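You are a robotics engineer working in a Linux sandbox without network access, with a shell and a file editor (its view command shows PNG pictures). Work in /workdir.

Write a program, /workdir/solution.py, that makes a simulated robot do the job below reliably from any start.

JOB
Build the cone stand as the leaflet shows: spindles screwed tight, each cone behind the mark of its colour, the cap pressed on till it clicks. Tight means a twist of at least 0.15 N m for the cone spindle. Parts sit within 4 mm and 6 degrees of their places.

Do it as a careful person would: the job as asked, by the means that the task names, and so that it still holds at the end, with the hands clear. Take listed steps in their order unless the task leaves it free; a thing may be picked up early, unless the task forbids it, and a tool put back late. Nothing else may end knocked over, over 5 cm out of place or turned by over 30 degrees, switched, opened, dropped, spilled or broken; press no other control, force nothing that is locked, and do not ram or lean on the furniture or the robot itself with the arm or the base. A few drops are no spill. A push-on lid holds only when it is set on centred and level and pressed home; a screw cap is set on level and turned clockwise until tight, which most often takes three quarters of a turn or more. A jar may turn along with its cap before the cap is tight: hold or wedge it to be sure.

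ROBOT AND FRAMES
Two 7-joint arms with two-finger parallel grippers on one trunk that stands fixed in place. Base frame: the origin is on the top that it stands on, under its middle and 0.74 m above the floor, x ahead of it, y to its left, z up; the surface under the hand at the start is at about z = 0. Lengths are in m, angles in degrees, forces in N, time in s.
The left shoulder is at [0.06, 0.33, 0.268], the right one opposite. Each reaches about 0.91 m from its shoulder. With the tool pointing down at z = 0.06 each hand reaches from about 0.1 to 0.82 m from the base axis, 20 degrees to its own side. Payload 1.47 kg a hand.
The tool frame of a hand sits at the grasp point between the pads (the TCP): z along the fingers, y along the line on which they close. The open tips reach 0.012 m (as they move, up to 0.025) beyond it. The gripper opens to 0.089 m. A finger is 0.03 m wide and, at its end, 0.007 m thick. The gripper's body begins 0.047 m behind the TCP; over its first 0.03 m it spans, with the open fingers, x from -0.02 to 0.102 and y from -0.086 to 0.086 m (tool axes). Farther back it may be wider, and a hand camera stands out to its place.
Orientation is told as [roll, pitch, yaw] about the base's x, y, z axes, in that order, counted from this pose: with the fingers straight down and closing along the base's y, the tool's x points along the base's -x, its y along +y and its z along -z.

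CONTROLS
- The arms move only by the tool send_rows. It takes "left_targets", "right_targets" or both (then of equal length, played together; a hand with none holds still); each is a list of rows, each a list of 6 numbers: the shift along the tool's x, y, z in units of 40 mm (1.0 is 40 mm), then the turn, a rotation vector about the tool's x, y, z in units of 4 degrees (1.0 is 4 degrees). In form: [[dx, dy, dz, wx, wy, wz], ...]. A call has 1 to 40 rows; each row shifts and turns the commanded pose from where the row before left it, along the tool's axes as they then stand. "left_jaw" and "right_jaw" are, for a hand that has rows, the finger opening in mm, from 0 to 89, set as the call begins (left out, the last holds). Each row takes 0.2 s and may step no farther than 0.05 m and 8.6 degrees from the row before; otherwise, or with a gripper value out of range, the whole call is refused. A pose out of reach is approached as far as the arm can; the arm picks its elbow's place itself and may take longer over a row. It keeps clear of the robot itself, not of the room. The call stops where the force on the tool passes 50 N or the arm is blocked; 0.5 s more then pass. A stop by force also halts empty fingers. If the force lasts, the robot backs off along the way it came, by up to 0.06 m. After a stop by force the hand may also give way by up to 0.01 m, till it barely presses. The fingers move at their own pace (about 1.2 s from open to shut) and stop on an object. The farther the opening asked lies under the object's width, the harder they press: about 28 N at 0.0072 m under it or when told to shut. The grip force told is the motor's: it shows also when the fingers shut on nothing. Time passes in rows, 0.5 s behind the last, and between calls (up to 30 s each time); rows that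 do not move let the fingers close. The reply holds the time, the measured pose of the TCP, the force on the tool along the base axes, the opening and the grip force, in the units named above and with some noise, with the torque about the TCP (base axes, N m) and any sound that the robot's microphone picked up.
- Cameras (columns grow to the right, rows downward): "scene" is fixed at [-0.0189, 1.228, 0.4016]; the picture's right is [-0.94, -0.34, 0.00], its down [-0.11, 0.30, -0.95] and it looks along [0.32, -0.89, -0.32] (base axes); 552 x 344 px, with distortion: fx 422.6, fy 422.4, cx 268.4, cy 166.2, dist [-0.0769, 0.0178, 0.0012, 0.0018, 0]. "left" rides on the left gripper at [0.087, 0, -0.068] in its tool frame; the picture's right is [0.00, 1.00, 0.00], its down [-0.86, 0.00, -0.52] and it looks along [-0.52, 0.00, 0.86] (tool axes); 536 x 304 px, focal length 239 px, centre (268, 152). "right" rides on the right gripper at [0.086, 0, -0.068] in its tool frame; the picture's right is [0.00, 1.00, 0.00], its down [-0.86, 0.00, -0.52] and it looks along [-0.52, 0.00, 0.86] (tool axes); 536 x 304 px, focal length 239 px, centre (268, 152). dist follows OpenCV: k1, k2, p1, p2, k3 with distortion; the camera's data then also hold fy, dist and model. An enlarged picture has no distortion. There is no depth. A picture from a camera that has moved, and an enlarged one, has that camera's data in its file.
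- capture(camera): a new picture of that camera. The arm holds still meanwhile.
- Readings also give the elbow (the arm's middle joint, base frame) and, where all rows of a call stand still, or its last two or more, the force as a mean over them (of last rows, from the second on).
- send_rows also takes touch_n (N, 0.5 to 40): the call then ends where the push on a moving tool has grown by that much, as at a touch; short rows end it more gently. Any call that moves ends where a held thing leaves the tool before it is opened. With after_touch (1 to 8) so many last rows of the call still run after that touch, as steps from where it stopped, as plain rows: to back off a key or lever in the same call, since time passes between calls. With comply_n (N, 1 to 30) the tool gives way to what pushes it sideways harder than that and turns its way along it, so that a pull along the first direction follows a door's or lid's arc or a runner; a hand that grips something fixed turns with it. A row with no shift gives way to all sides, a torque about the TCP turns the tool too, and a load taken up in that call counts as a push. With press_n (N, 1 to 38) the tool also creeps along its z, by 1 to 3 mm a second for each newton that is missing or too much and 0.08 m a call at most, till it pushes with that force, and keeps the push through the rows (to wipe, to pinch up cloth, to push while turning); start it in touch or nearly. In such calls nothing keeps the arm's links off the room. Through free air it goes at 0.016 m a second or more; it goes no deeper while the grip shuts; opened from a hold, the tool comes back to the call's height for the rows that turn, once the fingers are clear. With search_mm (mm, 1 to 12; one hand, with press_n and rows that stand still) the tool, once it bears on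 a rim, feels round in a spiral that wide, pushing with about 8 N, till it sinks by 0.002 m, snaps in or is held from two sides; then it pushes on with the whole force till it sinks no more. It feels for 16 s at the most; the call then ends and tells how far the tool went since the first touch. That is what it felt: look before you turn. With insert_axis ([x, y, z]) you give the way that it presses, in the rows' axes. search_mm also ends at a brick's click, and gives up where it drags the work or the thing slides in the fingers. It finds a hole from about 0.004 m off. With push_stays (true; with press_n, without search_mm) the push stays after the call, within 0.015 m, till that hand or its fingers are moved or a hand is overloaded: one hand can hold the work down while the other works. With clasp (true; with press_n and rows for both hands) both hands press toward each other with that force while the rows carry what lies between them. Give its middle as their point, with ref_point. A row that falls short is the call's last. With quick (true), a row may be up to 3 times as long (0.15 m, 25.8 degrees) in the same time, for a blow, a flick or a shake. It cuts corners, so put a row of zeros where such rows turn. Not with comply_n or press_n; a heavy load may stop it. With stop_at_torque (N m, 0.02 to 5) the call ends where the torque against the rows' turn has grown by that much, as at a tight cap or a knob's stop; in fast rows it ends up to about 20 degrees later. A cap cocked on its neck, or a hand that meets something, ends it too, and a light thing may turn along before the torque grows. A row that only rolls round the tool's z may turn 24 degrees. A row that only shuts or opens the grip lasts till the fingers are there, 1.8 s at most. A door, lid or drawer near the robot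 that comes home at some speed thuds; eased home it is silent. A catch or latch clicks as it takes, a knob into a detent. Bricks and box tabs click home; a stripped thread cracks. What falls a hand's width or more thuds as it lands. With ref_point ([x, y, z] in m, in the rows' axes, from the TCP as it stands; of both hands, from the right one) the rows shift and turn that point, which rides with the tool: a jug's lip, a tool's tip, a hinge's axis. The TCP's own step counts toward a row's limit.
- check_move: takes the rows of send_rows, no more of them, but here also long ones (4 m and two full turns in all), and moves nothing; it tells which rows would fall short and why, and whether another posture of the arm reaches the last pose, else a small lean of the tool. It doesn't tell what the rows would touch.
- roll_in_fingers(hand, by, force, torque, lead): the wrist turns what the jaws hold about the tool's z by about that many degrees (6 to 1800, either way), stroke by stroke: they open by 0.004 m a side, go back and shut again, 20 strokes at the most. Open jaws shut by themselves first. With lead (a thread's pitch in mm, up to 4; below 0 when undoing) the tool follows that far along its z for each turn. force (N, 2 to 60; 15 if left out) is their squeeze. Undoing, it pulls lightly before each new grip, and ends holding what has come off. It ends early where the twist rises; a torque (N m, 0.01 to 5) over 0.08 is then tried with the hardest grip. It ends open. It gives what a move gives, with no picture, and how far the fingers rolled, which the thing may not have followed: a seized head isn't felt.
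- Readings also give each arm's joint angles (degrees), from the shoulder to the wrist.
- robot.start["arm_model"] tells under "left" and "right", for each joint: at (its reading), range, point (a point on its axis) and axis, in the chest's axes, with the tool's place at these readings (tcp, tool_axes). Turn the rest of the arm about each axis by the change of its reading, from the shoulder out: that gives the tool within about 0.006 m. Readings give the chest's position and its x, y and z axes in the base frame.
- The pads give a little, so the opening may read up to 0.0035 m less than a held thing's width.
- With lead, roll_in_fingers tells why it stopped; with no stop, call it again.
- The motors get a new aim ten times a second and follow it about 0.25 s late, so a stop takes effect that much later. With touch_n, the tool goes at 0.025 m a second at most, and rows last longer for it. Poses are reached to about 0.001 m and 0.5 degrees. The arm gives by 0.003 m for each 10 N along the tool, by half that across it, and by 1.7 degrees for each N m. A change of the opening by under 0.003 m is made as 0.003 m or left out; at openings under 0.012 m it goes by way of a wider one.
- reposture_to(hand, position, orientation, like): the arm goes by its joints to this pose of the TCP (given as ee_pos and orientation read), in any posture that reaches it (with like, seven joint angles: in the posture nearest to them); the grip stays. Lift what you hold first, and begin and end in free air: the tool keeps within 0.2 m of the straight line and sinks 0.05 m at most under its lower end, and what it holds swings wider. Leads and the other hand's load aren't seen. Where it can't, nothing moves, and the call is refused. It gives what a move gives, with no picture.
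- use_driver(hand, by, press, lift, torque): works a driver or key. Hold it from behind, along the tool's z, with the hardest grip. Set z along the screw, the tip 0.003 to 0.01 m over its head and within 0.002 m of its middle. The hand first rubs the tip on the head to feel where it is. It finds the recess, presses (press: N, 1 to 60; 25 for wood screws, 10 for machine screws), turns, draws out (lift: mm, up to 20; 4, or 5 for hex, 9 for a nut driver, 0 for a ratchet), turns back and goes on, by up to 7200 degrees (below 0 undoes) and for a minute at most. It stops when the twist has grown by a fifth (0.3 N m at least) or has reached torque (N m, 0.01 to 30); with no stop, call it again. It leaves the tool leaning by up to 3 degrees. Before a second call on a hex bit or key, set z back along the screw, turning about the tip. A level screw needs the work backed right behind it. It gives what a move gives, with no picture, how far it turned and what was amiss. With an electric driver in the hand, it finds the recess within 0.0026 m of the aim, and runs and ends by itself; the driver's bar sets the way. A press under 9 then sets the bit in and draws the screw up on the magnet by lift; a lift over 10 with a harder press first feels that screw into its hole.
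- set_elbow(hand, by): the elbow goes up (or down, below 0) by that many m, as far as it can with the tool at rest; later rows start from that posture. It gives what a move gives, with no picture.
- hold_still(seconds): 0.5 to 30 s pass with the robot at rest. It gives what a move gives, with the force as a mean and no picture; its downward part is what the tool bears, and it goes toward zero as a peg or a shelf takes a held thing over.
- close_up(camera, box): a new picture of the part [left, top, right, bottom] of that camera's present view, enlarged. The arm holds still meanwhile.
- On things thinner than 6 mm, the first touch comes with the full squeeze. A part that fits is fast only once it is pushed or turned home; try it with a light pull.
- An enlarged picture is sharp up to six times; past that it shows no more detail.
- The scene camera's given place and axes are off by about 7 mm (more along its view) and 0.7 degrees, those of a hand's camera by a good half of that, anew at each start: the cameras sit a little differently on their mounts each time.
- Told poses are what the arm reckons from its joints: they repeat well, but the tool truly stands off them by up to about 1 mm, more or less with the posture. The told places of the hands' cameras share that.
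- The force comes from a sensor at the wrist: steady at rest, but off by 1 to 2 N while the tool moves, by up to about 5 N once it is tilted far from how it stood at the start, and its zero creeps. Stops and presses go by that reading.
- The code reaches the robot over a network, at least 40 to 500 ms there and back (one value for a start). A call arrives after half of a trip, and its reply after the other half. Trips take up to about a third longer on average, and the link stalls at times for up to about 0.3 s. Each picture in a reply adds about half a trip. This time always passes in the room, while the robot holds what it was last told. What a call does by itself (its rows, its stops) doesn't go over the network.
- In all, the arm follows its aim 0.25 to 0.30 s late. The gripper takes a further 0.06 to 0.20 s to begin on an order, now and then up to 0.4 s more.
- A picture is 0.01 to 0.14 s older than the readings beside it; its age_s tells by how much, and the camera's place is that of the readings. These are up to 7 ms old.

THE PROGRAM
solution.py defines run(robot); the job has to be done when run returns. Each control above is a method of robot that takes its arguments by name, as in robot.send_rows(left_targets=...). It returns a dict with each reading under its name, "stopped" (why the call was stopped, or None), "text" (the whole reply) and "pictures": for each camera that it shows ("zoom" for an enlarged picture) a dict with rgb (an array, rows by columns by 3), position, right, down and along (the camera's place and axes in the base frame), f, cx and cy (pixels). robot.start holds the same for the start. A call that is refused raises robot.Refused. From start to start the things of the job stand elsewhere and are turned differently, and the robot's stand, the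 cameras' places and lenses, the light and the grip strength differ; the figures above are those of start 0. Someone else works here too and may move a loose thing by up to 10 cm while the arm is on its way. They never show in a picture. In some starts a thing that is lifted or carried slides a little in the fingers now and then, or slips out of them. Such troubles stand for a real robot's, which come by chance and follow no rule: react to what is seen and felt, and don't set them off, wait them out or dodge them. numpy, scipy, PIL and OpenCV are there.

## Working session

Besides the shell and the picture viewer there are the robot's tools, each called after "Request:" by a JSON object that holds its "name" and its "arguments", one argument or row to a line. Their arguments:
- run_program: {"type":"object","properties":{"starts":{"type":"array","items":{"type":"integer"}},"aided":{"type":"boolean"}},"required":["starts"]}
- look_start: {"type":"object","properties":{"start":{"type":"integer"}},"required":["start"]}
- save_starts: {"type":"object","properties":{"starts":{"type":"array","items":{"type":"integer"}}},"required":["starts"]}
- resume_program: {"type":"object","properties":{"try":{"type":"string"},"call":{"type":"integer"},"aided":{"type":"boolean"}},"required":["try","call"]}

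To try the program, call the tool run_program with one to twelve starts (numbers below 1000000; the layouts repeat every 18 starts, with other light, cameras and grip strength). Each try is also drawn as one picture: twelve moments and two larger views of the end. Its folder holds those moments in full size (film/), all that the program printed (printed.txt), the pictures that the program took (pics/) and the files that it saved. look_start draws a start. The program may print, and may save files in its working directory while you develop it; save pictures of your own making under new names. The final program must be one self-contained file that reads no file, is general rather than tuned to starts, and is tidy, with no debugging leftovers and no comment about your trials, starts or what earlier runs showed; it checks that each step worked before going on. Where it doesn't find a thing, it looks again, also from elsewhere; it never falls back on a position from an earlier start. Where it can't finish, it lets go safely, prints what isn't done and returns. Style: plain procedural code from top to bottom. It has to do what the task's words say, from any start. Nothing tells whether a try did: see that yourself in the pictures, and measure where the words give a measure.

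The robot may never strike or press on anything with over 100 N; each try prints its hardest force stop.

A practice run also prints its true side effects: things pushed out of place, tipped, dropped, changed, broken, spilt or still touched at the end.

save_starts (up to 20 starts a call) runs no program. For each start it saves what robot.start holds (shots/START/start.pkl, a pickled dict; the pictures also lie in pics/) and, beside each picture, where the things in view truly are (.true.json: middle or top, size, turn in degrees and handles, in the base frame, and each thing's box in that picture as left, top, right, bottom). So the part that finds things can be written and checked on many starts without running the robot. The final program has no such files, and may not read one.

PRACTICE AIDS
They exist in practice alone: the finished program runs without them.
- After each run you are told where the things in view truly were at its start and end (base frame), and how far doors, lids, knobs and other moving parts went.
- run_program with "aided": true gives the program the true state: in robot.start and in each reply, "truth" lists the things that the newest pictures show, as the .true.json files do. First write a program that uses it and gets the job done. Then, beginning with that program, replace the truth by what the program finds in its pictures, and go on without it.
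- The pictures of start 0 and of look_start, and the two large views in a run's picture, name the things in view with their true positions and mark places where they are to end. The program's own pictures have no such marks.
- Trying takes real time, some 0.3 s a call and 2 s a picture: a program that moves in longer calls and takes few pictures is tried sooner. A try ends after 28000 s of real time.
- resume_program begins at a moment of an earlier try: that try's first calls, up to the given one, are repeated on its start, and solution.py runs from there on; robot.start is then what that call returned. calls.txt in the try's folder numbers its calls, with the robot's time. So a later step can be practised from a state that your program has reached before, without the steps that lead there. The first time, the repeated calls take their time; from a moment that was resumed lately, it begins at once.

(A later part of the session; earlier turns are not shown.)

```bash
cd /workdir && cat src/57_fallen.py src/60_plan.py
```

```text
# ---------------------------------------------------------------- finding a part that may have fallen

CELL = 0.005
# For parts with ends much alike: points among which the underside has a dark hollow, and points on its plain face.
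UNDERSIDES = {"cap": (lathe((3, 0), (5.8, 0)), lathe((8.8, 0))),
              "bar": (np.vstack([block(width, 19, 0, 0) for width in np.linspace(9.5, 14, 16)]),
                      np.vstack([block(width, 19, 0, 0) for width in (2, 5, 17, 19)]))}


def votes_of(view, kind):
    """For each pixel: 1 if it may show the part, below 0 if it has another colour with nothing in the way."""
    colour = PATCHES[kind].colour
    pixels = np.mgrid[1:view.size[0]:4, 1:view.size[1]:4].T
    covered = hidden(view, on_level(view, pixels.reshape(-1, 2), 0.02), new_thing(kind, shift(z=-1)))
    covered = cv2.resize(covered.reshape(pixels.shape[:2]).astype(np.float32), view.size.tolist())
    strange = ndimage.binary_fill_holes(strange_pixels(view, colour)).astype(np.uint8)
    too_wide = np.ones([int(1.6 * view.f * np.ptp(corners(new_thing(kind, None))[:, 1]) / camera(view)[2, 3])] * 2)
    strange[cv2.dilate(cv2.erode(strange, too_wide), too_wide, iterations=2) > 0] = 0
    return cv2.GaussianBlur(np.where(colour_mask(view, colour) | strange, strange, 0.7 * (covered - 1)), (0, 0), 1.5)


def vote_grid(kind, views, corner, counts):
    """The views' votes for the cells of a grid, leaving out those in known things."""
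    cells = corner + CELL * np.indices(counts).reshape(3, -1).T
    votes = np.zeros(len(cells))
    for view in views:
        pixels = project(view, cells)
        shown = inside(view, pixels, 1)
        x, y = pixels[shown].round().astype(int).T
        votes[shown] += votes_of(view, kind)[y, x]
    for planes, bottom, ceiling in solids(standing_things() + fixtures()):
        near = np.flatnonzero(((cells > bottom) & (cells < ceiling)).all(1))
        votes[near[(cells[near] @ planes[:, :3].T + planes[:, 3]).max(1) < 0]] = -1
    return votes.reshape(counts)


def coloured_poses(kind, views, point):
    """The poses round the point, in any attitude, at which the part would best fill its colour."""
    corner = np.r_[point[:2] - 0.35, CELL / 2]
    votes = np.pad(vote_grid(kind, views, corner, (141, 141, 46)), 20, constant_values=-len(views))
    core, found = PATCHES[kind].core, []
    turns = Rotation.random(3000, random_state=0).as_matrix()
    steps = ((core - core.mean(0)) @ turns.transpose(0, 2, 1) / CELL).round().astype(int)
    seeds = np.argwhere(ndimage.maximum_filter(votes, 3) > 1.1)
    seeds = seeds[(votes[tuple(seeds.T)] > -0.3) & (seeds.sum(1) % 2 == 0)]
    seeds = seeds[::len(seeds) // 2500 + 1]
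    scores = np.array([votes[tuple((seed + steps).T)].mean(0) for seed in seeds]).reshape(-1, len(turns))
    for k in np.argsort(-scores.max(1)):
        pose = shift(*corner + CELL * (seeds[k] - 20))
        pose[:3, :3] = turns[scores[k].argmax()]
        if scores[k].max() > 0.4 and all(apart(pose, earlier) > 0.025 for earlier in found):
            found.append(pose)
    return [pose @ shift(*-core.mean(0)) for pose in found[:5]]


def look_alikes(kind, pose):
    """The poses at which the part would fill about the same room."""
    centre = shift(*PATCHES[kind].core.mean(0))
    if kind == "cap":
        turns = [turn(), turn(y=180)] + [turn(z=yaw) @ turn(y=tilt) for tilt in (50, 98, 140)
                                         for yaw in range(0, 360, 45)]
        return [level(pose @ centre) @ attitude @ inv(centre) for attitude in turns]
    if kind == "bar":
        turns = [turn(x=angle) for angle in range(0, 360, 45)]
    else:
        turns = [turn(x=flip) @ turn(z=spin) for flip in ([0] if kind == "dish" else (0, 180))
                 for spin in ((0, 30, 60) if kind.endswith("pole") else [0])]
    return [pose @ centre @ attitude @ inv(centre) for attitude in turns]


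def squared(kind, pose):
    """The same pose of a round or square part, with its x axis pointing down as far as it can."""
    step = 180 if kind == "bar" else 90 if kind.endswith("pole") else 1
    return min((pose @ turn(z=spin) for spin in range(0, 360, step)), key=lambda spun: spun[2, 0])


def underside_score(thing, views):
    """Above zero if the views show the part's hollow on the end at which its pose has it, below if on the other."""
    score, centre = 0, shift(*PATCHES[thing.kind].core.mean(0))
    ends = (1, thing.pose), (-1, thing.pose @ centre @ turn(x=180) @ inv(centre))
    for view, (sign, pose) in itertools.product(views, ends):
        hollow, plain = (apply(pose, points / 1000) for points in UNDERSIDES[thing.kind])
        sight = pose[:3, 3] - camera(view)[:3, 3]
        facing = sight @ pose[:3, 2] / norm(sight)
        is_sharp = norm(sight) / view.f < 0.0004
        if facing > 0.25 and is_sharp and inside(view, project(view, plain)).all():
            dark, light = (ndimage.map_coordinates(view.smooth.sum(2), project(view, points).T[::-1], order=1)
                           for points in (hollow, plain))
            shown = 1 - hidden(view, plain, thing).mean()
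            score += sign * facing * shown * np.clip(0.8 - np.percentile(dark, 15) / np.median(light), -0.15, 0.15)
    return np.clip(score, -0.1, 0.1)


def match_views(kind, pose, views, spread):
    """The part fitted to several views at once. Its `evidence` tells how well they agree."""
    thing = new_thing(kind, pose)
    for reach in (0.008, 0.005, 0.003, 0.002, 0.001):
        solve(thing, thing.pose, [edges(thing, view, reach) for view in views], shift(*middle(thing)),
              spread, reach / 4, play=0.0003)
    sightings = [edges(thing, view, 0.002) for view in views]
    hits = sum(np.exp(-0.5 * (s.misses / max(1, 0.0005 / s.pixel)) ** 2).sum() for s in sightings)
    thing.evidence = hits / (sum(s.shown for s in sightings) + 60)
    if kind in UNDERSIDES:
        thing.evidence += underside_score(thing, views)
    return thing


def match_fallen(kind, pose, views):
    """The part fitted in any attitude; or as it would rest on the table, if that agrees about as well."""
    thing = match_views(kind, pose, views, [0.01, 0.01, 0.01, 10, 10, 10])
    thing.pose = squared(kind, thing.pose)
    for attitude in RESTS[kind]:
        yaw = heading((thing.pose @ inv(attitude))[:, 0])
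        rest = shift(*middle(thing)[:2]) @ turn(z=yaw) @ on_table(kind, attitude)
        if is_like(rest, thing.pose, 0.015, 25):
            resting = match_views(kind, rest, views, [0.01, 0.01, 0, 0, 0, 10])
            resting.evidence += 0.05
            return max(thing, resting, key=lambda option: option.evidence)
    return thing


def best_match(kind, poses, views):
    return max((match_fallen(kind, pose, views) for pose in poses), key=lambda thing: thing.evidence)


def go_round(point, distances, count):
    """Takes the camera to free places from which it sees the point, each from another side. Yields at each."""
    for swing in (0, 70, -70, -135, 135, 35, -35):
        poses = (viewpoint(state.main, point, distance, swing, 28) for distance in distances)
        pose = next((pose for pose in poses if is_free(state.main, pose)), None)
        if count and pose is not None and attempt(travel, state.main, pose):
            count -= 1
            yield


def candidates(kind, point):
    """What looks like such a part in whole pictures from round the point, the likeliest first."""
    views = [take(state.main) for _ in go_round(point, (0.48, 0.56), 4)]
    if not views:
        return []
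    poses = coloured_poses(kind, views, point) + [thing.pose for thing in detect(kind, views)[:3]]
    found = [best_match(kind, look_alikes(kind, pose)[:8], views) for pose in poses]
    return sorted((thing for thing in found if thing.evidence > 0.27 and beyond_kit(middle(thing)) < 0.25),
                  key=lambda thing: -thing.evidence)


def examine(candidate):
    """The candidate's pose as enlarged pictures show it; None if they show no such part."""
    kind, views = candidate.kind, []
    state.things.append(candidate)
    try:
        for _ in go_round(middle(candidate), (0.38, 0.48, 0.56), 3):
            views.append(take(state.main, features(candidate), 0.02))
            if kind == "bar":
                views.append(take(state.main, [middle(candidate)], 0.03))
    finally:
        state.things.pop()
    if len(views) > 1:
        best = best_match(kind, look_alikes(kind, candidate.pose), views)
        along = np.linalg.svd(PATCHES[kind].core - PATCHES[kind].core.mean(0))[2][0]
        best = best_match(kind, [best.pose @ shift(*by * along) for by in np.linspace(-0.03, 0.03, 7)], views)
        if best.evidence > 0.45:
            return best.pose
    return None


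def find_part(thing):
    """Looks for a part where it was last known, and then farther off. It may lie in any way, on anything."""
    last, seen = np.r_[middle(thing)[:2], 0.02], []
    set_jaw(state.main, 0.089)
    ring = sorted((apply(shift(*last) @ turn(z=angle), [0.25, 0, 0]) for angle in range(0, 360, 60)), key=beyond_kit)
    for point in [last] + [point for point in ring if beyond_kit(point) < 0.15]:
        fresh = (found for found in candidates(thing.kind, point) if all(norm(middle(found) - s) > 0.02 for s in seen))
        for candidate in itertools.islice(fresh, 2):
            seen.append(middle(candidate))
            pose = examine(candidate)
            if pose is not None:
                return same_way_round(thing, pose)
    raise Failed("no %s is to be seen" % thing.kind)


def same_way_round(thing, pose):
    """The lower pole's ends look alike. A pole topples about its foot, so that is the end that has moved less."""
    if thing.kind != "lower pole":
        return pose
    return min(pose, squared(thing.kind, pose @ shift(z=0.15) @ turn(x=180)),
               key=lambda option: norm((option - thing.pose)[:2, 3]) - 0.05 * option[2, 2])


def find_again(thing):
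    for hand in HANDS:
        rise(hand)
    put(thing, find("base", middle(thing), []).pose if thing is state.base else find_part(thing))
    thing.lost = False
# ---------------------------------------------------------------- choosing grasps

TILTS = (0, 10, 20, 30, 37, 45, 55, 65, 75, 90, 105, 120, 135, 143, 150, 160, 170, 180)
DEPTHS = (0.011, 0.008, 0.0055, 0.003, 0.001, -0.001)


def hold(frame, width, rank, depths=DEPTHS, margins=(0.008, 0.004)):
    """A place for the fingers on a thing: how far their tips may go past it, and the room to leave at each side."""
    return SimpleNamespace(frame=frame @ DOWN, width=width / 1000, rank=rank, depths=depths, margins=margins)


def holds_round(width, heights, spin):
    """Holds across a thing's axis, at these heights (in mm) and all round it."""
    return [hold(shift(z=height / 1000) @ turn(z=angle), width, rank)
            for rank, height in enumerate(heights) for angle in range(0, 360, spin)]


def grip(width, upright, tumbled=(), spin=20, slant=45):
    """A thing's holds when it is upright and when it has tumbled, and how far the hand may slant at it."""
    return SimpleNamespace(upright=holds_round(width, upright, spin), tumbled=holds_round(width, tumbled, spin),
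                           spin=spin, slant=slant)


GRIPS = {"dish": grip(24, [10], slant=25),
         "spindle": grip(22, [73], [45, 62, 28, 10]),
         "red cone": grip(52, [132], [95, 120, 70]),
         "yellow cone": grip(52, [132], [95, 120, 70]),
         "lower pole": grip(16, [126, 138], [100, 75, 125, 50, 25, 140, 10], spin=90),
         "upper pole": grip(16, [120], [95, 70, 120, 50], spin=90),
         "bar": grip(24, [13], spin=180, slant=25),
         "cap": grip(25, [13], [9, 6, 12])}
GRIPS["bar"].tumbled += [
    hold(shift(x / 1000, 0, 0.008) @ turn(x=side) @ turn(z=spin) @ shift(z=(across if side % 180 else 16) / 2000),
         16 if side % 180 else across, abs(x) / 30, [0.007], [0.004])
    for x, across in ((0, 24), (32, 12), (-32, 12), (58, 12), (-58, 12))
    for side in range(0, 360, 90) for spin in (0, 180)]
GRIPS["cap"].tumbled += [hold(shift(z=0.009) @ turn(x=side), 18, 5) for side in (90, -90)]
# Attitudes from which a part that has tumbled drops into a rest nearer to upright.
TIPPED = {"bar": [turn(x=angle) for angle in (45, -45, 135, -135)], "cap": [turn(y=25), turn(y=112)]}
BACK_OFF = 0.085


def padded_hand(opening):
    spheres = hand_balls(opening)
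    spheres[spheres[:, 3] > 0.01, 3] += 0.004
    return spheres


def hand_room(pose, opening, width, room, own):
    """The least room round the hand at a grasp or a release, and on its ways there and away."""
    opened, back = padded_hand(opening), pose @ shift(z=-BACK_OFF)
    least = min(clearance(moved_balls(pose, opened), room + own), clearance(moved_balls(pose, hand_balls(width)), room))
    for way, obstacles in ((line_of(pose, back), room + own), (line_of(back, raised(back, 0.2), 0.02), room),
                           (line_of(pose, raised(pose, 0.2)), room)):
        if least > 0:
            least = min(least, clearance(moved_balls(way, opened), obstacles))
    return least


def stance(hand, pose, hover, things):
    """How awkward the arm is at the pose, and its joint angles at the hover before it; None if it cannot.

    A pose like one at which something has gone wrong counts as more awkward.
    """
    found = postures(hand, pose)
    if not len(found):
        return None
    cost = awkwardness(found) + np.abs(found[:, 6]) / 200
    body = moved_balls(pose, HAND_BODY[HAND_BODY[:, 2] > -0.16])
    room = things + solids([TABLE, MAST, state.arms[other(hand)].column] + state.bulges)
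    for k in np.argsort(cost)[:24:3]:
        links = arm_balls(hand, found[k])
        if clearance(links, room) < 0.015 or ball_clearance(body, links[:12]) < 0.005:
            continue
        angles = posture(hand, hover, found[k])
        if angles is not None and np.abs(angles - found[k]).max() < 60:
            setbacks = sum(is_like(tried, pose, 0.02, angle) for tried in state.tried for angle in (15, 50, 181))
            return SimpleNamespace(cost=cost[k] + setbacks, angles=angles)
    return None


def surroundings(thing):
    """The other things, the same with the robot's fixed parts, and all of that with the table."""
    things = solids([t for t in standing_things() if t is not thing])
    return things, things + solids(fixtures()), things + solids(fixtures() + [TABLE])


def crowding(pose, opening, others):
    return 3 * max(0, 1 - clearance(moved_balls(pose, padded_hand(opening)), others) / 0.012)


def grasps_by(thing, holds, steepest):
    """The ways to take the thing by these holds with the hand no more slanted than that."""
    things, others, room = surroundings(thing)
    own, found = solids([thing]), []
    for place, tilt in itertools.product(holds, {*TILTS, *np.negative(TILTS[:-1])}):
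        frame = place.frame @ turn(y=tilt)
        world = thing.pose @ frame
        slant, roll = lean(world @ DOWN), np.degrees(np.arcsin(min(abs(world[2, 1]), 1)))
        if slant > steepest + 0.5 or roll > (25 if GRIPS[thing.kind].spin < 90 else 50):
            continue
        for margin, depth in itertools.product(place.margins, place.depths):
            if depth * abs(np.sin(np.radians(tilt))) + 0.012 * abs(np.cos(np.radians(tilt))) < 0.0028:
                continue
            grasp, opening = frame @ shift(z=depth - finger_tip(place.width)), place.width + 2 * margin
            pose = thing.pose @ grasp
            if hand_room(pose, opening, place.width, room, own) < 0.0012:
                continue
            cost = slant / 30 + roll / 10 + place.rank * 0.4 + (margin < 0.008) + crowding(pose, opening, others)
            arm = stance(state.main, pose, pose @ shift(z=-BACK_OFF), things)
            if arm:
                found.append(SimpleNamespace(hand=state.main, grasp=grasp, width=place.width, opening=opening, tilt=tilt,
                                             angles=arm.angles, cost=cost + arm.cost,
                                             may_fit=thing.kind not in TIPPED or holds is GRIPS[thing.kind].upright))
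            break
    return found


def pickups(thing):
    """Every way to take hold of the thing where it is, the best first."""
    spec = GRIPS[thing.kind]
    found = grasps_by(thing, spec.upright, spec.slant + lean(thing.pose)) if lean(thing.pose) < 30 else []
    if lean(thing.pose) >= 30 or (not found and not is_on_table(thing)):
        found = grasps_by(thing, spec.tumbled, 56)
    return sorted(found, key=lambda pickup: pickup.cost)


def is_on_table(thing):
    return abs(apply(thing.pose, corners(thing))[:, 2].min()) < 0.002


def best_transfer(thing, choices, goals, rise):
    """The best of the pickups with which the thing can be set down at one of the goal poses, or None."""
    things, others, room = surroundings(thing)
    best, known = None, {}
    for pickup, goal in itertools.product(choices, goals):
        if best and pickup.cost >= best.cost:
            break
        if lean(goal) > 10 and thing.kind != "bar":
            goal = goal @ turn(z=-heading(pickup.grasp[:, 2]))
        pose = goal @ pickup.grasp
        key = (pickup.hand, pickup.opening, *(pose[:3].ravel() * 2000).round())
        if key not in known:
            known[key] = None
            if lean(pose @ DOWN) < 70 and hand_room(pose, pickup.opening, pickup.width, room, []) > 0.0012:
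                known[key] = stance(pickup.hand, pose, raised(pose, rise), things)
        if known[key]:
            cost = pickup.cost + known[key].cost + crowding(pose, pickup.opening, others) + lean(pose @ DOWN) / 60
            if not best or cost < best.cost:
                best = SimpleNamespace(pickup=pickup, goal=goal, rise=rise, angles=known[key].angles, cost=cost)
    return best


def spot_costs(thing, spots):
    """For places on the table: how poor each is, the room round it, and how far it lies beyond the kit's area."""
    others = surroundings(thing)[1]
    room = np.array([min(clearance(np.array([[*spot, 0.01, 0]]), others, 0.12) + 0.04,
                         clearance(np.array([[*spot, 0.15, 0]]), others, 0.16)) for spot in spots])
    radius = norm(spots - state.arms[state.main].shoulder[:2], axis=1)
    beyond = beyond_kit(spots)
    return (0.16 - room + np.maximum(np.abs(radius - 0.37) - 0.07, 0) + 3 * np.maximum(beyond, 0)) / 0.03, room, beyond


def open_spots(thing):
    """Bare places on the table among the kit's parts, those with most room and in easy reach first."""
    low, high = state.area.min_bound, state.area.max_bound
    spots = np.mgrid[low[0]:high[0]:0.02, low[1]:high[1]:0.02].reshape(2, -1).T
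    cost, room, beyond = spot_costs(thing, spots)
    chosen = []
    for k in np.argsort(cost + norm(spots - middle(thing)[:2], axis=1) / 0.2):
        if room[k] > 0.08 and beyond[k] < 0 and all(norm(spots[k] - spot) > 0.07 for spot in chosen):
            chosen.append(spots[k])
    return chosen[:6]


def righting_cost(thing, pose):
    """How much trouble is left till the thing, set down at this pose, stands upright."""
    if lean(pose) < 50:
        return 0
    further = 6 * (lean(pose) > 140)
    if thing.kind == "bar":
        return 4 + further
    things, others, _ = surroundings(thing)
    grasp = shift(*middle(new_thing(thing.kind, pose))[:2], 0.03) @ turn(z=heading(pose[:, 2])) @ DOWN @ turn(y=30)
    arm = stance(state.main, grasp, grasp @ shift(z=-BACK_OFF), things)
    return further + (arm.cost + 3 * crowding(grasp, 0.04, others) + 3 if arm else 20)


def plan_detour(thing, choices, rested):
    """A transfer to an open place from which the thing is easier to take, upright if that can be; or None."""
    plans = []
    for rank, spot in enumerate(open_spots(thing)):
        for attitude, tips in [(a, False) for a in RESTS[thing.kind]] + [(a, True) for a in TIPPED.get(thing.kind, [])]:
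            if lean(attitude) > lean(rested) + 30 or (tips and lean(attitude) > lean(rested) - 10):
                continue
            goals = [shift(*spot) @ turn(z=yaw) @ on_table(thing.kind, attitude) for yaw in range(0, 360, 20)]
            delay = 4 * (lean(rested) > 30 and abs(lean(attitude) - lean(rested)) < 20 and thing.kind in TIPPED)
            ways = [(0, goals)] if lean(attitude) < 50 else [(righting_cost(thing, goal), [goal]) for goal in goals]
            for later, some in sorted(ways, key=lambda way: way[0])[:8]:
                plan = best_transfer(thing, choices, some, 0.04)
                if plan:
                    plan.cost, plan.tips = max(plan.cost, later + delay) + 0.2 * later + 0.3 * rank, tips
                    plans.append(plan)
        if plans and rank > 1:
            break
    return min(plans, key=lambda plan: plan.cost, default=None)


def shoving_pose(thing, along, attitude, height):
    """The pose, in this attitude, with the shut fingertips this high and just behind the thing."""
    spheres, own = hand_balls(0), solids([thing])
    turned = moved_balls(attitude, spheres)
    tip = apply(attitude, [0, 0, finger_tip(0)])
    pose = shift(*(middle(thing) - tip)[:2], height - (turned[:, 2] - turned[:, 3]).min()) @ attitude
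    while clearance(moved_balls(pose, spheres), own) < 0.004:
        pose = shift(*-0.003 * along) @ pose
    return pose


def plan_shove(thing):
    """The best straight push with the shut fingers that brings a hemmed-in thing into the open; or None."""
    things, others, room = surroundings(thing)
    points = apply(thing.pose, corners(thing)[::3])
    body, is_lying = np.c_[points, np.zeros(len(points))], 30 < lean(thing.pose) < 150
    squeeze = min(clearance(body, others), 0.003) - 0.003
    axis, lanes, plans = heading(thing.pose[:, 2 if is_lying else 0]), [], []
    for swing, length in itertools.product(range(0, 360, 30), (0.04, 0.06, 0.08, 0.1, 0.12)):
        along = turn(z=axis + swing)[:3, 0]
        if clearance(moved_balls(line_of(np.eye(4), shift(*length * along)), body), others) > squeeze:
            cost = spot_costs(thing, (middle(thing) + length * along)[None, :2])[0][0]
            lanes.append((cost + length / 0.1 + 2 * is_lying * (swing % 180 > 0), swing, length))
    for cost, swing, length in sorted(lanes)[:8]:
        along = turn(z=axis + swing)[:3, 0]
        for yaw, tilt, roll, height in itertools.product((0, 180, 90, 270), (0, 20, -20, 35, -35), (0, 20, -20),
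                                                         (0.004, 0.015)):
            own_cost = cost + np.hypot(tilt, roll) / 40 + (yaw % 180 > 0) + (height > 0.01) / 2
            if height > top(thing) - 0.007 or any(plan.cost < own_cost for plan in plans):
                continue
            start = shoving_pose(thing, along, turn(z=axis + swing + yaw) @ DOWN @ turn(y=tilt) @ turn(x=roll), height)
            end = shift(*(length + 0.004) * along) @ start
            if all(hand_room(pose, 0, 0, room, []) > 0.002 for pose in line_of(start, end, 0.03)):
                arms = [stance(state.main, pose, pose @ shift(z=-BACK_OFF), things) for pose in (start, end)]
                if all(arms):
                    plans.append(SimpleNamespace(start=start, end=end, angles=arms[0].angles,
                                                 cost=own_cost + max(arm.cost for arm in arms)))
    return min(plans, key=lambda plan: plan.cost, default=None)
```

```bash
cd /workdir && cat src/70_handle.py
```

```text
# ---------------------------------------------------------------- taking and setting down

def look_at(hand, thing, span):
    """Measures a resting thing anew. If it is not where it was, it counts as lost."""
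    before = thing.pose
    sighting = match_resting(thing, take(hand, features(thing)), span)
    if sighting.shown < 20:
        thing.pose = before
    elif sighting.support < 0.4:
        thing.pose, thing.lost = before, True
        raise Failed("the %s is not where it was" % thing.kind)


def pick(thing, pickup):
    """Takes hold of the thing, looking at it again on the way down, and lifts it clear."""
    hand, planned = pickup.hand, middle(thing)
    state.tried.append(thing.pose @ pickup.grasp)
    travel(hand, thing.pose @ pickup.grasp @ shift(z=-BACK_OFF), pickup.angles)
    set_jaw(hand, pickup.opening)
    if notice_changes(take(hand)):
        raise Failed("something has been moved")
    look_at(hand, thing, 0.012)
    if norm(middle(thing) - planned) > 0.005:
        state.tried.pop()
        raise Failed("the %s has shifted" % thing.kind)
    if not can_move(hand, thing.pose @ pickup.grasp):
        raise Failed("the arm cannot come at the %s that way" % thing.kind)

    state.retreats[hand] = tcp(hand)
    for back, step in ((0.045, 0.005), (0, 0.003)):
        goal = thing.pose @ pickup.grasp @ shift(z=-back)
        if not creep(hand, goal, step):
            raise Failed("the fingers met something on the way to the %s" % thing.kind)
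        seen = thing.pose
        look_at(hand, thing, 0.004)
        if not back and apart(seen, thing.pose) > 0.002:
            move(hand, thing.pose @ pickup.grasp, 0.002, touch_n=5)
    set_jaw(hand, 0)
    if abs(gap(hand) - pickup.width) > 0.006:
        set_jaw(hand, pickup.opening)
        thing.lost = True
        raise Failed("the fingers did not close on the %s" % thing.kind)

    # The pads centre the thing and square it up, all but its pitch between them.
    pads = shift(z=finger_tip(gap(hand)) - 0.008)
    off = inv(thing.pose @ pickup.grasp @ pads) @ tcp(hand) @ pads
    grasp = pickup.grasp @ pads @ shift(off[0, 3], 0, off[2, 3]) @ turn(y=rotation_vector(off)[1]) @ inv(pads)
    state.loads[hand] = SimpleNamespace(**{**vars(pickup), "grasp": grasp, "cost": 0},
                                        thing=thing, rested=thing.pose, tries=0)
    taken, state.retreats[hand] = tcp(hand), None
    if move(hand, raised(taken, 0.04), 0.005, touch_n=15)["stopped"]:
        move(hand, taken, 0.003, touch_n=15)
        let_go(hand)
        raise Failed("the %s does not come up freely" % thing.kind)
    state.tried.pop()


def measure_load(hand):
    """Finds how the held thing sits between the fingers now. Tells whether it could be made out."""
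    load = state.loads[hand]
    thing, before = load.thing, load.thing.pose
    pads = tcp(hand) @ shift(z=finger_tip(gap(hand)) - 0.008)
    view, best = take(hand, features(thing), 0.015), None
    for spread, span in (([0.0007, 0.0002, 0.0004, 0.2, 0.6, 0.2], [0.001, 0, 0, 0, 0, 0]),
                         ([0.003, 0.0003, 0.003, 0.7, 4, 0.5], [0.006, 0, 0.006, 0, 6, 0]),
                         ([0.008, 0.0005, 0.010, 1.5, 12, 1], [0.012, 0, 0.018, 0, 20, 0])):
        thing.pose = before
        sighting = match(thing, view, pads, spread, span)
        if not best or sighting.support > best.support + 0.07:
            best = sighting
        if best.support > 0.9:
            break
    thing.pose = best.pose if best.support > 0.45 else before
    load.grasp = inv(thing.pose) @ tcp(hand)
    return best.support > 0.45


def lower(hand, by, push=3):
    """Goes down, slowly at the end, till it has come that far or pushes with that force. Tells which."""
    start = state.aims[hand]
    slow = raised(start, -max(0, by - 0.011))
    poses = line_of(start, slow, 0.003)[1:] + line_of(slow, raised(start, -by), 0.001)[1:]
    return bool(send(hand, poses, touch_n=push)["stopped"])


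def let_go(hand):
    load, state.loads[hand] = state.loads[hand], None
    set_jaw(hand, load.opening)
    state.retreats[hand] = tcp(hand) @ shift(z=-BACK_OFF)


def retreat(hand):
    """Draws the hand back from where it worked. A held thing that will not come along is let go."""
    load, pose = state.loads[hand], state.retreats[hand]
    if pose is None:
        return
    if load and move(hand, pose, 0.003, touch_n=6)["stopped"]:
        load.thing.lost = True
        let_go(hand)
    pose, state.retreats[hand] = state.retreats[hand], None
    move_freely(hand, pose, step=0.015)


def set_down(hand, plan):
    """Sets the held thing on a bare place of the table."""
    load = state.loads[hand]
    thing = load.thing
    state.tried.append(plan.goal @ load.grasp)
    travel(hand, raised(plan.goal @ load.grasp, plan.rise), plan.angles)
    state.retreats[hand] = tcp(hand)
    measure_load(hand)
    if not move(hand, raised(plan.goal @ load.grasp, 0.008), 0.004, touch_n=4)["stopped"]:
        if not lower(hand, 0.011, 2):
            lower(hand, 0.011, 2)
    thing.pose = shift(*(thing.pose - plan.goal)[:2, 3]) @ plan.goal
    thing.detours += 1
    state.tried.pop()
    let_go(hand)
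    if plan.tips:
        thing.lost = True
        move(hand, shift(*-0.022 * tcp(hand)[:2, 2]) @ state.aims[hand], 0.002, touch_n=8)
        state.retreats[hand] = tcp(hand) @ shift(z=-BACK_OFF)
    retreat(hand)
    if thing.lost:
        find_again(thing)
    else:
        look_at(hand, thing, 0.012)


def carry(thing, plan):
    pick(thing, plan.pickup)
    set_down(plan.pickup.hand, plan)


def shove(thing, plan):
    """Pushes the thing along the table with the shut fingers, and finds it again."""
    hand, planned = state.main, thing.pose
    state.tried.append(plan.start)
    travel(hand, plan.start @ shift(z=-BACK_OFF), plan.angles)
    set_jaw(hand, 0)
    look_at(hand, thing, 0.012)
    state.retreats[hand] = tcp(hand)
    start, end = (shift(*(thing.pose - planned)[:3, 3]) @ pose for pose in (plan.start, plan.end))
    if apart(start, plan.start) > 0.005 or move(hand, start, 0.004, touch_n=5)["stopped"]:
        raise Failed("the fingers cannot get behind the %s" % thing.kind)
    move(hand, end, 0.004, touch_n=6)
    thing.pose, thing.lost = shift(*(tcp(hand) - start)[:2, 3]) @ thing.pose, True
    thing.detours += 1
    state.retreats[hand] = shift(*(start - end)[:3, 3] / 10) @ tcp(hand) @ shift(z=-BACK_OFF)
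    retreat(hand)
    find_again(thing)


def put_aside(hand):
    """Frees the hand: what it holds goes to an open place or, failing that, back to where it was taken."""
    load = state.loads[hand]
    if load:
        back = SimpleNamespace(goal=load.rested, rise=0.04, angles=None, tips=False)
        set_down(hand, plan_detour(load.thing, [load], load.rested) or back)
```

```bash
cd /workdir && cat src/80_job.py
```

```text
# ---------------------------------------------------------------- putting parts in their places

def fit(carrier, height, entry):
    """What a part sits on, at which height, and how far above that it first meets it (in mm)."""
    return SimpleNamespace(carrier=carrier, height=height / 1000, entry=entry / 1000)


FITS = {"dish": fit("base", SLAB_TOP, 24), "spindle": fit("base", 32, 12.4),
        "red cone": fit("base", 20, 107), "yellow cone": fit("base", 20, 107),
        "lower pole": fit("base", SLAB_TOP, 34), "upper pole": fit("lower pole", 122, 28),
        "bar": fit("upper pole", 140, 24), "cap": fit("upper pole", 156, 8)}
LOOK_HEIGHT = 0.045


def carrier_of(kind):
    return all_of(FITS[kind].carrier)[0]


def place_of(kind, side):
    """The pose that the part is to have, with its x axis along the base."""
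    carrier = carrier_of(kind).pose
    quarter = 90 * round(heading((inv(carrier) @ state.base.pose)[:, 0]) / 90)
    return carrier @ turn(z=quarter) @ shift(side * STUD_X / 1000, 0, FITS[kind].height)


def part_at(kind, side):
    return next((thing for thing in all_of(kind) if thing.carrier and thing.side == side), None)


def plan_fitting(thing, choices, side):
    """The best way to bring the thing to its place with one of these grasps, or None."""
    place = place_of(thing.kind, side)
    goals = [place @ turn(z=spin) for spin in range(0, 360, GRIPS[thing.kind].spin)]
    plan = best_transfer(thing, [choice for choice in choices if choice.may_fit], goals,
                         FITS[thing.kind].entry + LOOK_HEIGHT)
    if plan:
        plan.spin = inv(place) @ plan.goal
    return plan


def make_room(kind):
    """Moves a part to an open place now if the hand could hardly come at it beside the finished stand."""
    thing = all_of(kind)[0]
    state.things.append(new_thing("finished stand", state.base.pose))
    later = [pickup for pickup in pickups(thing) if pickup.hand == state.main and pickup.cost < 6]
    state.things.pop()
    plan = not later and plan_detour(thing, pickups(thing), thing.pose)
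    if plan:
        carry(thing, plan)


def take_part(kind, side):
    """Gets a part into the hand so that it can go to its place, setting it up anew if that is easier."""
    for hand, load in state.loads.items():
        if load:
            load.tries += 1
            plan = measure_load(hand) and load.tries < 3 and plan_fitting(load.thing, [load], side)
            if plan and plan.cost < 6 and load.thing.kind == kind:
                return plan
            put_aside(hand)
    for _ in range(5):
        options = [(thing, pickups(thing)) for thing in all_of(kind) if not thing.carrier and not thing.lost]
        plans = [(plan.cost, thing, plan, None) for thing, choices in options
                 for plan in [plan_fitting(thing, choices, side)] if plan]
        if all(cost > 5 for cost, *_ in plans):
            plans += [(plan.cost + 0.5 + 3 * thing.detours, thing, plan, carry) for thing, choices in options
                      for plan in [plan_detour(thing, choices, thing.pose)] if plan]
        if all(cost > 9 for cost, *_ in plans):
            plans += [(plan.cost / 2 + 8 + 3 * thing.detours, thing, plan, shove) for thing, _ in options
                      for plan in [plan_shove(thing)] if plan]
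        if not plans:
            break
        _, thing, plan, preparation = min(plans, key=lambda entry: entry[0])
        if not preparation:
            pick(thing, plan.pickup)
            return plan
        preparation(thing, plan)
    raise Failed("there is no way to take the %s" % kind)


def step_aside(hand, thing):
    """Moves the hand sideways, if need be, till its load does not hide the thing."""
    load, start, options = state.loads[hand], state.aims[hand], []
    for side in (0, 0.04, -0.04, 0.08, -0.08):
        pose = start @ shift(y=side)
        angles = posture(hand, pose, joints(hand))
        if not side or (angles is not None and path_clearance(hand, angles, line_of(start, pose)) > 0.012):
            load.thing.pose = pose @ inv(load.grasp)
            options.append((min(outline(thing, blank_view(hand, pose)).share, 0.45), -abs(side), side))
    check_load(hand)
    if max(options)[2]:
        move(hand, start @ shift(y=max(options)[2]))


def measure_carrier(hand, kind):
    """Measures anew what a part of this kind is to sit on."""
    carrier = carrier_of(kind)
    before, points = carrier.pose, features(carrier)
    if carrier is state.base:
        frame, spread = before, [0.002, 0.002, 0, 0, 0, 0.7]
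    else:
        frame, spread = state.base.pose @ shift(z=0.035), [0.0005, 0.0005, 0.0005, 0.7, 0.7, 1.2]
    view = take(hand, points[points[:, 2] > points[:, 2].max() - 0.06], 0.025)
    sighting = match(carrier, view, frame, spread, [0.006, 0.006, 0, 0, 0, 0])
    measured, carrier.pose = carrier.pose, before
    if sighting.shown >= 30 and sighting.support < 0.4:
        state.base.lost = True
        raise Failed("the %s is not where it was" % carrier.kind)
    sight = camera(view)[:3, 3] - before[:3, 3]
    is_from_above = sight[2] > 0.6 * norm(sight)
    if sighting.shown >= 30 and (is_from_above or carrier is not state.base or apart(measured, before) > 0.004):
        put(carrier, measured)


def hops(hand, goal, entry):
    """Lowers the held part at its place and tells how far it got past the rim.

    Asked again, it lifts the part and tries the likeliest spot that is left. A small dip means that the hole is near.
    """
    load = state.loads[hand]
    thing = load.thing
    spots = np.mgrid[-0.005:0.005:41j, -0.005:0.005:41j].reshape(2, -1).T
    sight = (middle(thing) - (tcp(hand) @ state.mounts[hand])[:3, 3])[:2]
    along = spots @ sight / norm(sight)
    chance = np.exp(-0.5 * ((spots ** 2).sum(1) - 0.6 * along ** 2) / 0.001 ** 2)
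    if move(hand, raised(goal, entry + 0.005) @ load.grasp, 0.005, touch_n=5)["stopped"]:
        raise Failed("the %s met something above its place" % thing.kind)
    depths = []
    for _ in range(60):
        offset = spots[cv2.blur(chance.reshape(41, 41), (3, 3)).argmax()]
        height = max(thing.pose[2, 3] - goal[2, 3], entry - 0.001) + 0.002
        over = shift(*offset, height) @ goal @ load.grasp
        send(hand, [raised(state.aims[hand], max(0, (over - state.aims[hand])[2, 3])), over, over])
        lower(hand, height - entry + 0.006)
        landed = (thing.pose - goal)[:3, 3]
        if landed[2] > entry + 0.004:
            raise Failed("the %s met something above its place" % thing.kind)
        depths.append(entry - landed[2])
        yield depths[-1]
        distance = norm(spots - landed[:2], axis=1)
        chance *= 1 - 0.9 * np.exp(-(distance / 0.0007) ** 4)
        if depths[-1] > np.median(depths) + 0.0006:
            chance *= 1 + 20 * np.exp(-(distance / 0.001) ** 4)
    raise Failed("the %s does not go into its place" % thing.kind)


def slide_home(hand, goal, entry):
    """Finds the hole or peg with the held part and lets the part down to its seat, giving way where it sticks."""
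    thing = state.loads[hand].thing
    rest = steady_force(hand)
    next(sunk for sunk in hops(hand, goal, entry) if sunk > 0.004)
    for _ in range(8):
        lower(hand, max(thing.pose[2, 3] - goal[2, 3], 0) + 0.002, 4)
        if thing.pose[2, 3] - goal[2, 3] < 0.003:
            return
        push = steady_force(hand) - rest
        move(hand, shift(*np.clip(push[:2] / 3000, -0.001, 0.001), 0.001) @ tcp(hand))
    raise Failed("the %s jams above its place" % thing.kind)


def settle_in(thing, side):
    """Looks, from up to three sides, whether a part that is not in sight elsewhere sits in its place."""
    hand, kind = state.main, thing.kind
    place = place_of(kind, side)
    for pose in itertools.chain([None], itertools.islice(overlooks(hand, place[:3, 3]), 2)):
        if pose is not None:
            travel(hand, pose)
        probe = new_thing(kind, place)
        spread = [0.001, 0.001, 0.004, 1, 1, 2 * (GRIPS[kind].spin >= 90)]
        sighting = match(probe, take(hand, features(probe)), place, spread, [0.002, 0.002, 0.008, 0, 0, 0])
        off = inv(place) @ probe.pose
        highest = 0.004 + (FITS[kind].entry if kind in ("spindle", "cap") else 0)
        if sighting.shown >= 40 and sighting.support > 0.5 and off[2, 3] < highest and lean(off) < 5:
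            thing.pose, thing.carrier, thing.side, thing.lost = place, carrier_of(kind), side, False
            return True
    return False


def put_on(kind, side):
    hand, entry = state.main, FITS[kind].entry
    plan = take_part(kind, side)
    load = state.loads[hand]
    planned = plan.goal @ load.grasp
    state.tried.append(planned)
    travel(hand, raised(planned, plan.rise), plan.angles)
    if not measure_load(hand):
        raise Failed("the %s cannot be made out between the fingers" % kind)
    step_aside(hand, carrier_of(kind))
    measure_carrier(hand, kind)
    goal = place_of(kind, side) @ plan.spin
    if not is_like(goal @ load.grasp, planned, 0.008, 4):
        raise Failed("the %s has slid between the fingers, or its place has shifted" % kind)
    state.retreats[hand] = raised(goal @ load.grasp, plan.rise)
    move_freely(hand, state.retreats[hand])
    if kind == "spindle":
        start_thread(hand, goal, entry)
    elif kind == "cap":
        push_on(hand, goal, entry)
    else:
        slide_home(hand, goal, entry)
    let_go(hand)
    load.thing.lost = True
    retreat(hand)
    if not settle_in(load.thing, side):
        raise Failed("the %s is not seen in its place" % kind)
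    state.tried.pop()


# ---------------------------------------------------------------- screwing and pressing

PITCH = 0.00125
TIGHT = 0.15


def start_thread(hand, goal, entry):
    """Sets the held spindle over its stud, where the thread keeps it upright."""
    next(sunk for sunk in hops(hand, goal, entry) if sunk > 0.002)
    lower(hand, 0.003)


def sweep(hand, centre, room, sign):
    """How far the hand can turn that way about its own axis."""
    arm, angle = state.arms[hand], 0
    while abs(angle) < 110:
        further = angle + 10 * sign
        if (abs(joints(hand)[6] + further * arm.signs[6] * arm.tool[2, 2]) > 150
                or clearance(moved_balls(centre @ turn(z=further), hand_balls(0.03)), room) < 0.012):
            break
        angle = further
    return angle


def roll(hand, centre, end, step, pitch=0.0, **options):
    """Turns the hand about its axis to this angle from the centre pose. Tells whether something stopped it."""
    start = rotation_vector(inv(centre) @ state.aims[hand])[2]
    poses = [centre @ turn(z=angle) @ shift(z=(angle - start) * pitch / 360)
             for angle in np.linspace(start, end, int(abs(end - start) / step) + 2)]
    return bool(send(hand, poses, **options)["stopped"])


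def twist(hand):
    return state.reading[hand + "_moment"][2]


def pull_tight(hand, rest):
    """Turns on in small steps. Returns the twist that two of the readings reached."""
    twists = [0, 0]
    for _ in range(14):
        send(hand, [state.aims[hand] @ turn(z=3)])
        twists = sorted(twists + [twist(hand) - rest])
        if twists[-2] > 1.6 * TIGHT:
            break
    return twists[-2]


def tighten(spindle):
    """Screws the spindle down stroke by stroke, till the twist is well above what the job asks."""
    hand = state.main
    pickup = next((p for p in pickups(spindle) if p.hand == hand and p.tilt == 0), None)
    if not pickup:
        raise Failed("the hand cannot come at the spindle from above")
    state.tried.append(spindle.pose @ pickup.grasp)
    travel(hand, spindle.pose @ pickup.grasp @ shift(z=-BACK_OFF), pickup.angles)
    set_jaw(hand, pickup.opening)
    measure_carrier(hand, "spindle")
    centre, state.retreats[hand] = spindle.pose @ pickup.grasp, tcp(hand)
    if not creep(hand, centre, 0.005):
        raise Failed("the fingers met something on the way to the spindle")
    first, last = (sweep(hand, centre, surroundings(spindle)[2], sign) for sign in (-1, 1))
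    turned, is_down, wanted = 0, False, 1.4 * TIGHT
    while last - first > 45 and turned < 4000:
        roll(hand, centre, first, 23)
        act("hold_still", seconds=0.5)
        rest, reached = twist(hand), 0
        set_jaw(hand, 0)
        if gap(hand) < 0.012:
            spindle.carrier, spindle.lost = None, True
            raise Failed("the spindle is not between the fingers")
        if is_down:
            reached, wanted = pull_tight(hand, rest), max(wanted - 0.01, 1.1 * TIGHT)
            is_down = reached > TIGHT / 2
        else:
            is_down = roll(hand, centre, last, 14, PITCH, stop_at_torque=0.1)
        turned += last - first
        set_jaw(hand, 0.028)
        state.retreats[hand] = tcp(hand) @ shift(z=-BACK_OFF)
        if reached > wanted:
            print("The spindle is tight at %.2f N m." % reached)
            spindle.done = True
            state.tried.pop()
            retreat(hand)
            return measure_carrier(hand, "spindle")
    raise Failed("the spindle does not get tight")


def has_clicked():
    sounds = [line for line in state.reading["text"].splitlines() if line.startswith("heard")]
    return any("snap" in line or "click" in line for line in sounds)


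def push_down(hand, thing, most):
    """Pushes down millimetre by millimetre, up to that force. A click marks the thing as done."""
    rest = force(hand)[2]
    for _ in range(30):
        send(hand, [raised(state.aims[hand], -0.001)])
        thing.done |= has_clicked()
        if force(hand)[2] - rest > (min(most, 12) if thing.done else most):
            break
    send(hand, [raised(tcp(hand), 0.0005)])


def push_on(hand, goal, entry):
    """Sets the held cap on the pole's tip and pushes it as hard as the fingers hold it."""
    cap = state.loads[hand].thing
    for sunk in hops(hand, goal, entry):
        if sunk > 0.0015:
            push_down(hand, cap, 15)
            if cap.done or cap.pose[2, 3] - goal[2, 3] < entry / 2:
                return


def press_home(cap):
    """Presses on the cap with the shut fingertips till it clicks."""
    hand = state.main
    yaw = bearing(hand, middle(cap)) + 180
    over = shift(*middle(cap)[:2], top(cap) + finger_tip(0) + 0.01) @ turn(z=yaw) @ DOWN
    travel(hand, raised(over, 0.04))
    set_jaw(hand, 0)
    state.retreats[hand] = tcp(hand)
    move(hand, over, 0.005, touch_n=3)
    lower(hand, 0.009)
    push_down(hand, cap, 32)
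    retreat(hand)
    if not cap.done:
        raise Failed("no click was heard")


# ---------------------------------------------------------------- the job

def begin(robot):
    vars(state).clear()
    state.robot, state.reading = robot, robot.start
    state.things, state.bulges, state.tried, state.greys = [], [], [], {}
    state.loads, state.retreats = dict.fromkeys(HANDS), dict.fromkeys(HANDS)
    state.aims = {hand: tcp(hand) for hand in HANDS}
    state.arms = {hand: straight_arm(robot.start["arm_model"][hand], robot.start["chest position"]) for hand in HANDS}
    state.mounts = {hand: mount_of(hand, robot.start["pictures"][hand]) for hand in HANDS}
    state.lenses = {hand: new_view(hand, robot.start["pictures"][hand]) for hand in HANDS}
    state.red_side = 1


def open_steps():
    """The leaflet's steps that are not done yet, in its order."""
    steps = [("dish", -1), ("dish", 1), ("spindle", -1), ("spindle", 1), ("yellow cone", -state.red_side),
             ("red cone", state.red_side), ("lower pole", 0), ("upper pole", 0), ("bar", 0), ("cap", 0)]
    return [step for step in steps if not (part_at(*step) and part_at(*step).done)]


def recover(kind, side=None):
    """Takes the hands out of the work, and finds the base and the parts of this kind again if they are lost."""
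    for hand in HANDS:
        if state.retreats[hand] is not None and not state.loads[hand]:
            set_jaw(hand, max(gap(hand), 0.03))
        retreat(hand)
    for thing in [state.base] + all_of(kind):
        may_be_in = thing.kind == kind and side is not None and not part_at(kind, side)
        if thing.lost and not (may_be_in and settle_in(thing, side)):
            find_again(thing)


def prepare(kind):
    recover(kind)
    for hand in HANDS:
        put_aside(hand)
    make_room(kind)


def do_step(kind, side):
    recover(kind, side)
    if not part_at(kind, side):
        put_on(kind, side)
    part = part_at(kind, side)
    if kind == "spindle":
        tighten(part)
    if kind == "cap" and not part.done:
        press_home(part)
    part.done = True


def persist(tries, action, *arguments):
    """Does the action, beginning anew when it fails. Tells whether it was done."""
    return any(attempt(action, *arguments) for _ in range(tries))


def inspect():
    """Looks over the stand. A part that is not seen in its place counts as not done."""
    hand = state.main
    views = [look_from(hand, pose) for pose in itertools.islice(overlooks(hand, middle(state.base)), 3)]
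    for part in state.things:
        if part.carrier:
            sightings = [match_resting(new_thing(part.kind, part.pose), view, 0.004) for view in views]
            supports = [sighting.support for sighting in sightings if sighting.share > 0.3]
            if supports and max(supports) < 0.3:
                part.carrier, part.lost, part.done = None, True, False


def stand_back(hand):
    """Lets go of what is still held and takes the hand clear of the work."""
    retreat(hand)
    put_aside(hand)
    rise(hand)
    if hand == state.main:
        park(hand)


def build():
    for _ in range(2):
        while open_steps():
            if not persist(8, do_step, *open_steps()[0]):
                return
        persist(2, inspect)
        if not open_steps():
            return


def run(robot):
    begin(robot)
    if persist(3, survey):
        for kind in ("bar", "cap"):
            persist(3, prepare, kind)
        build()
        for hand in HANDS:
            persist(3, stand_back, hand)
    for kind, side in open_steps():
        print("Not done: the %s%s." % (kind, ("", " on the second stud", " on the first stud")[side]))
```

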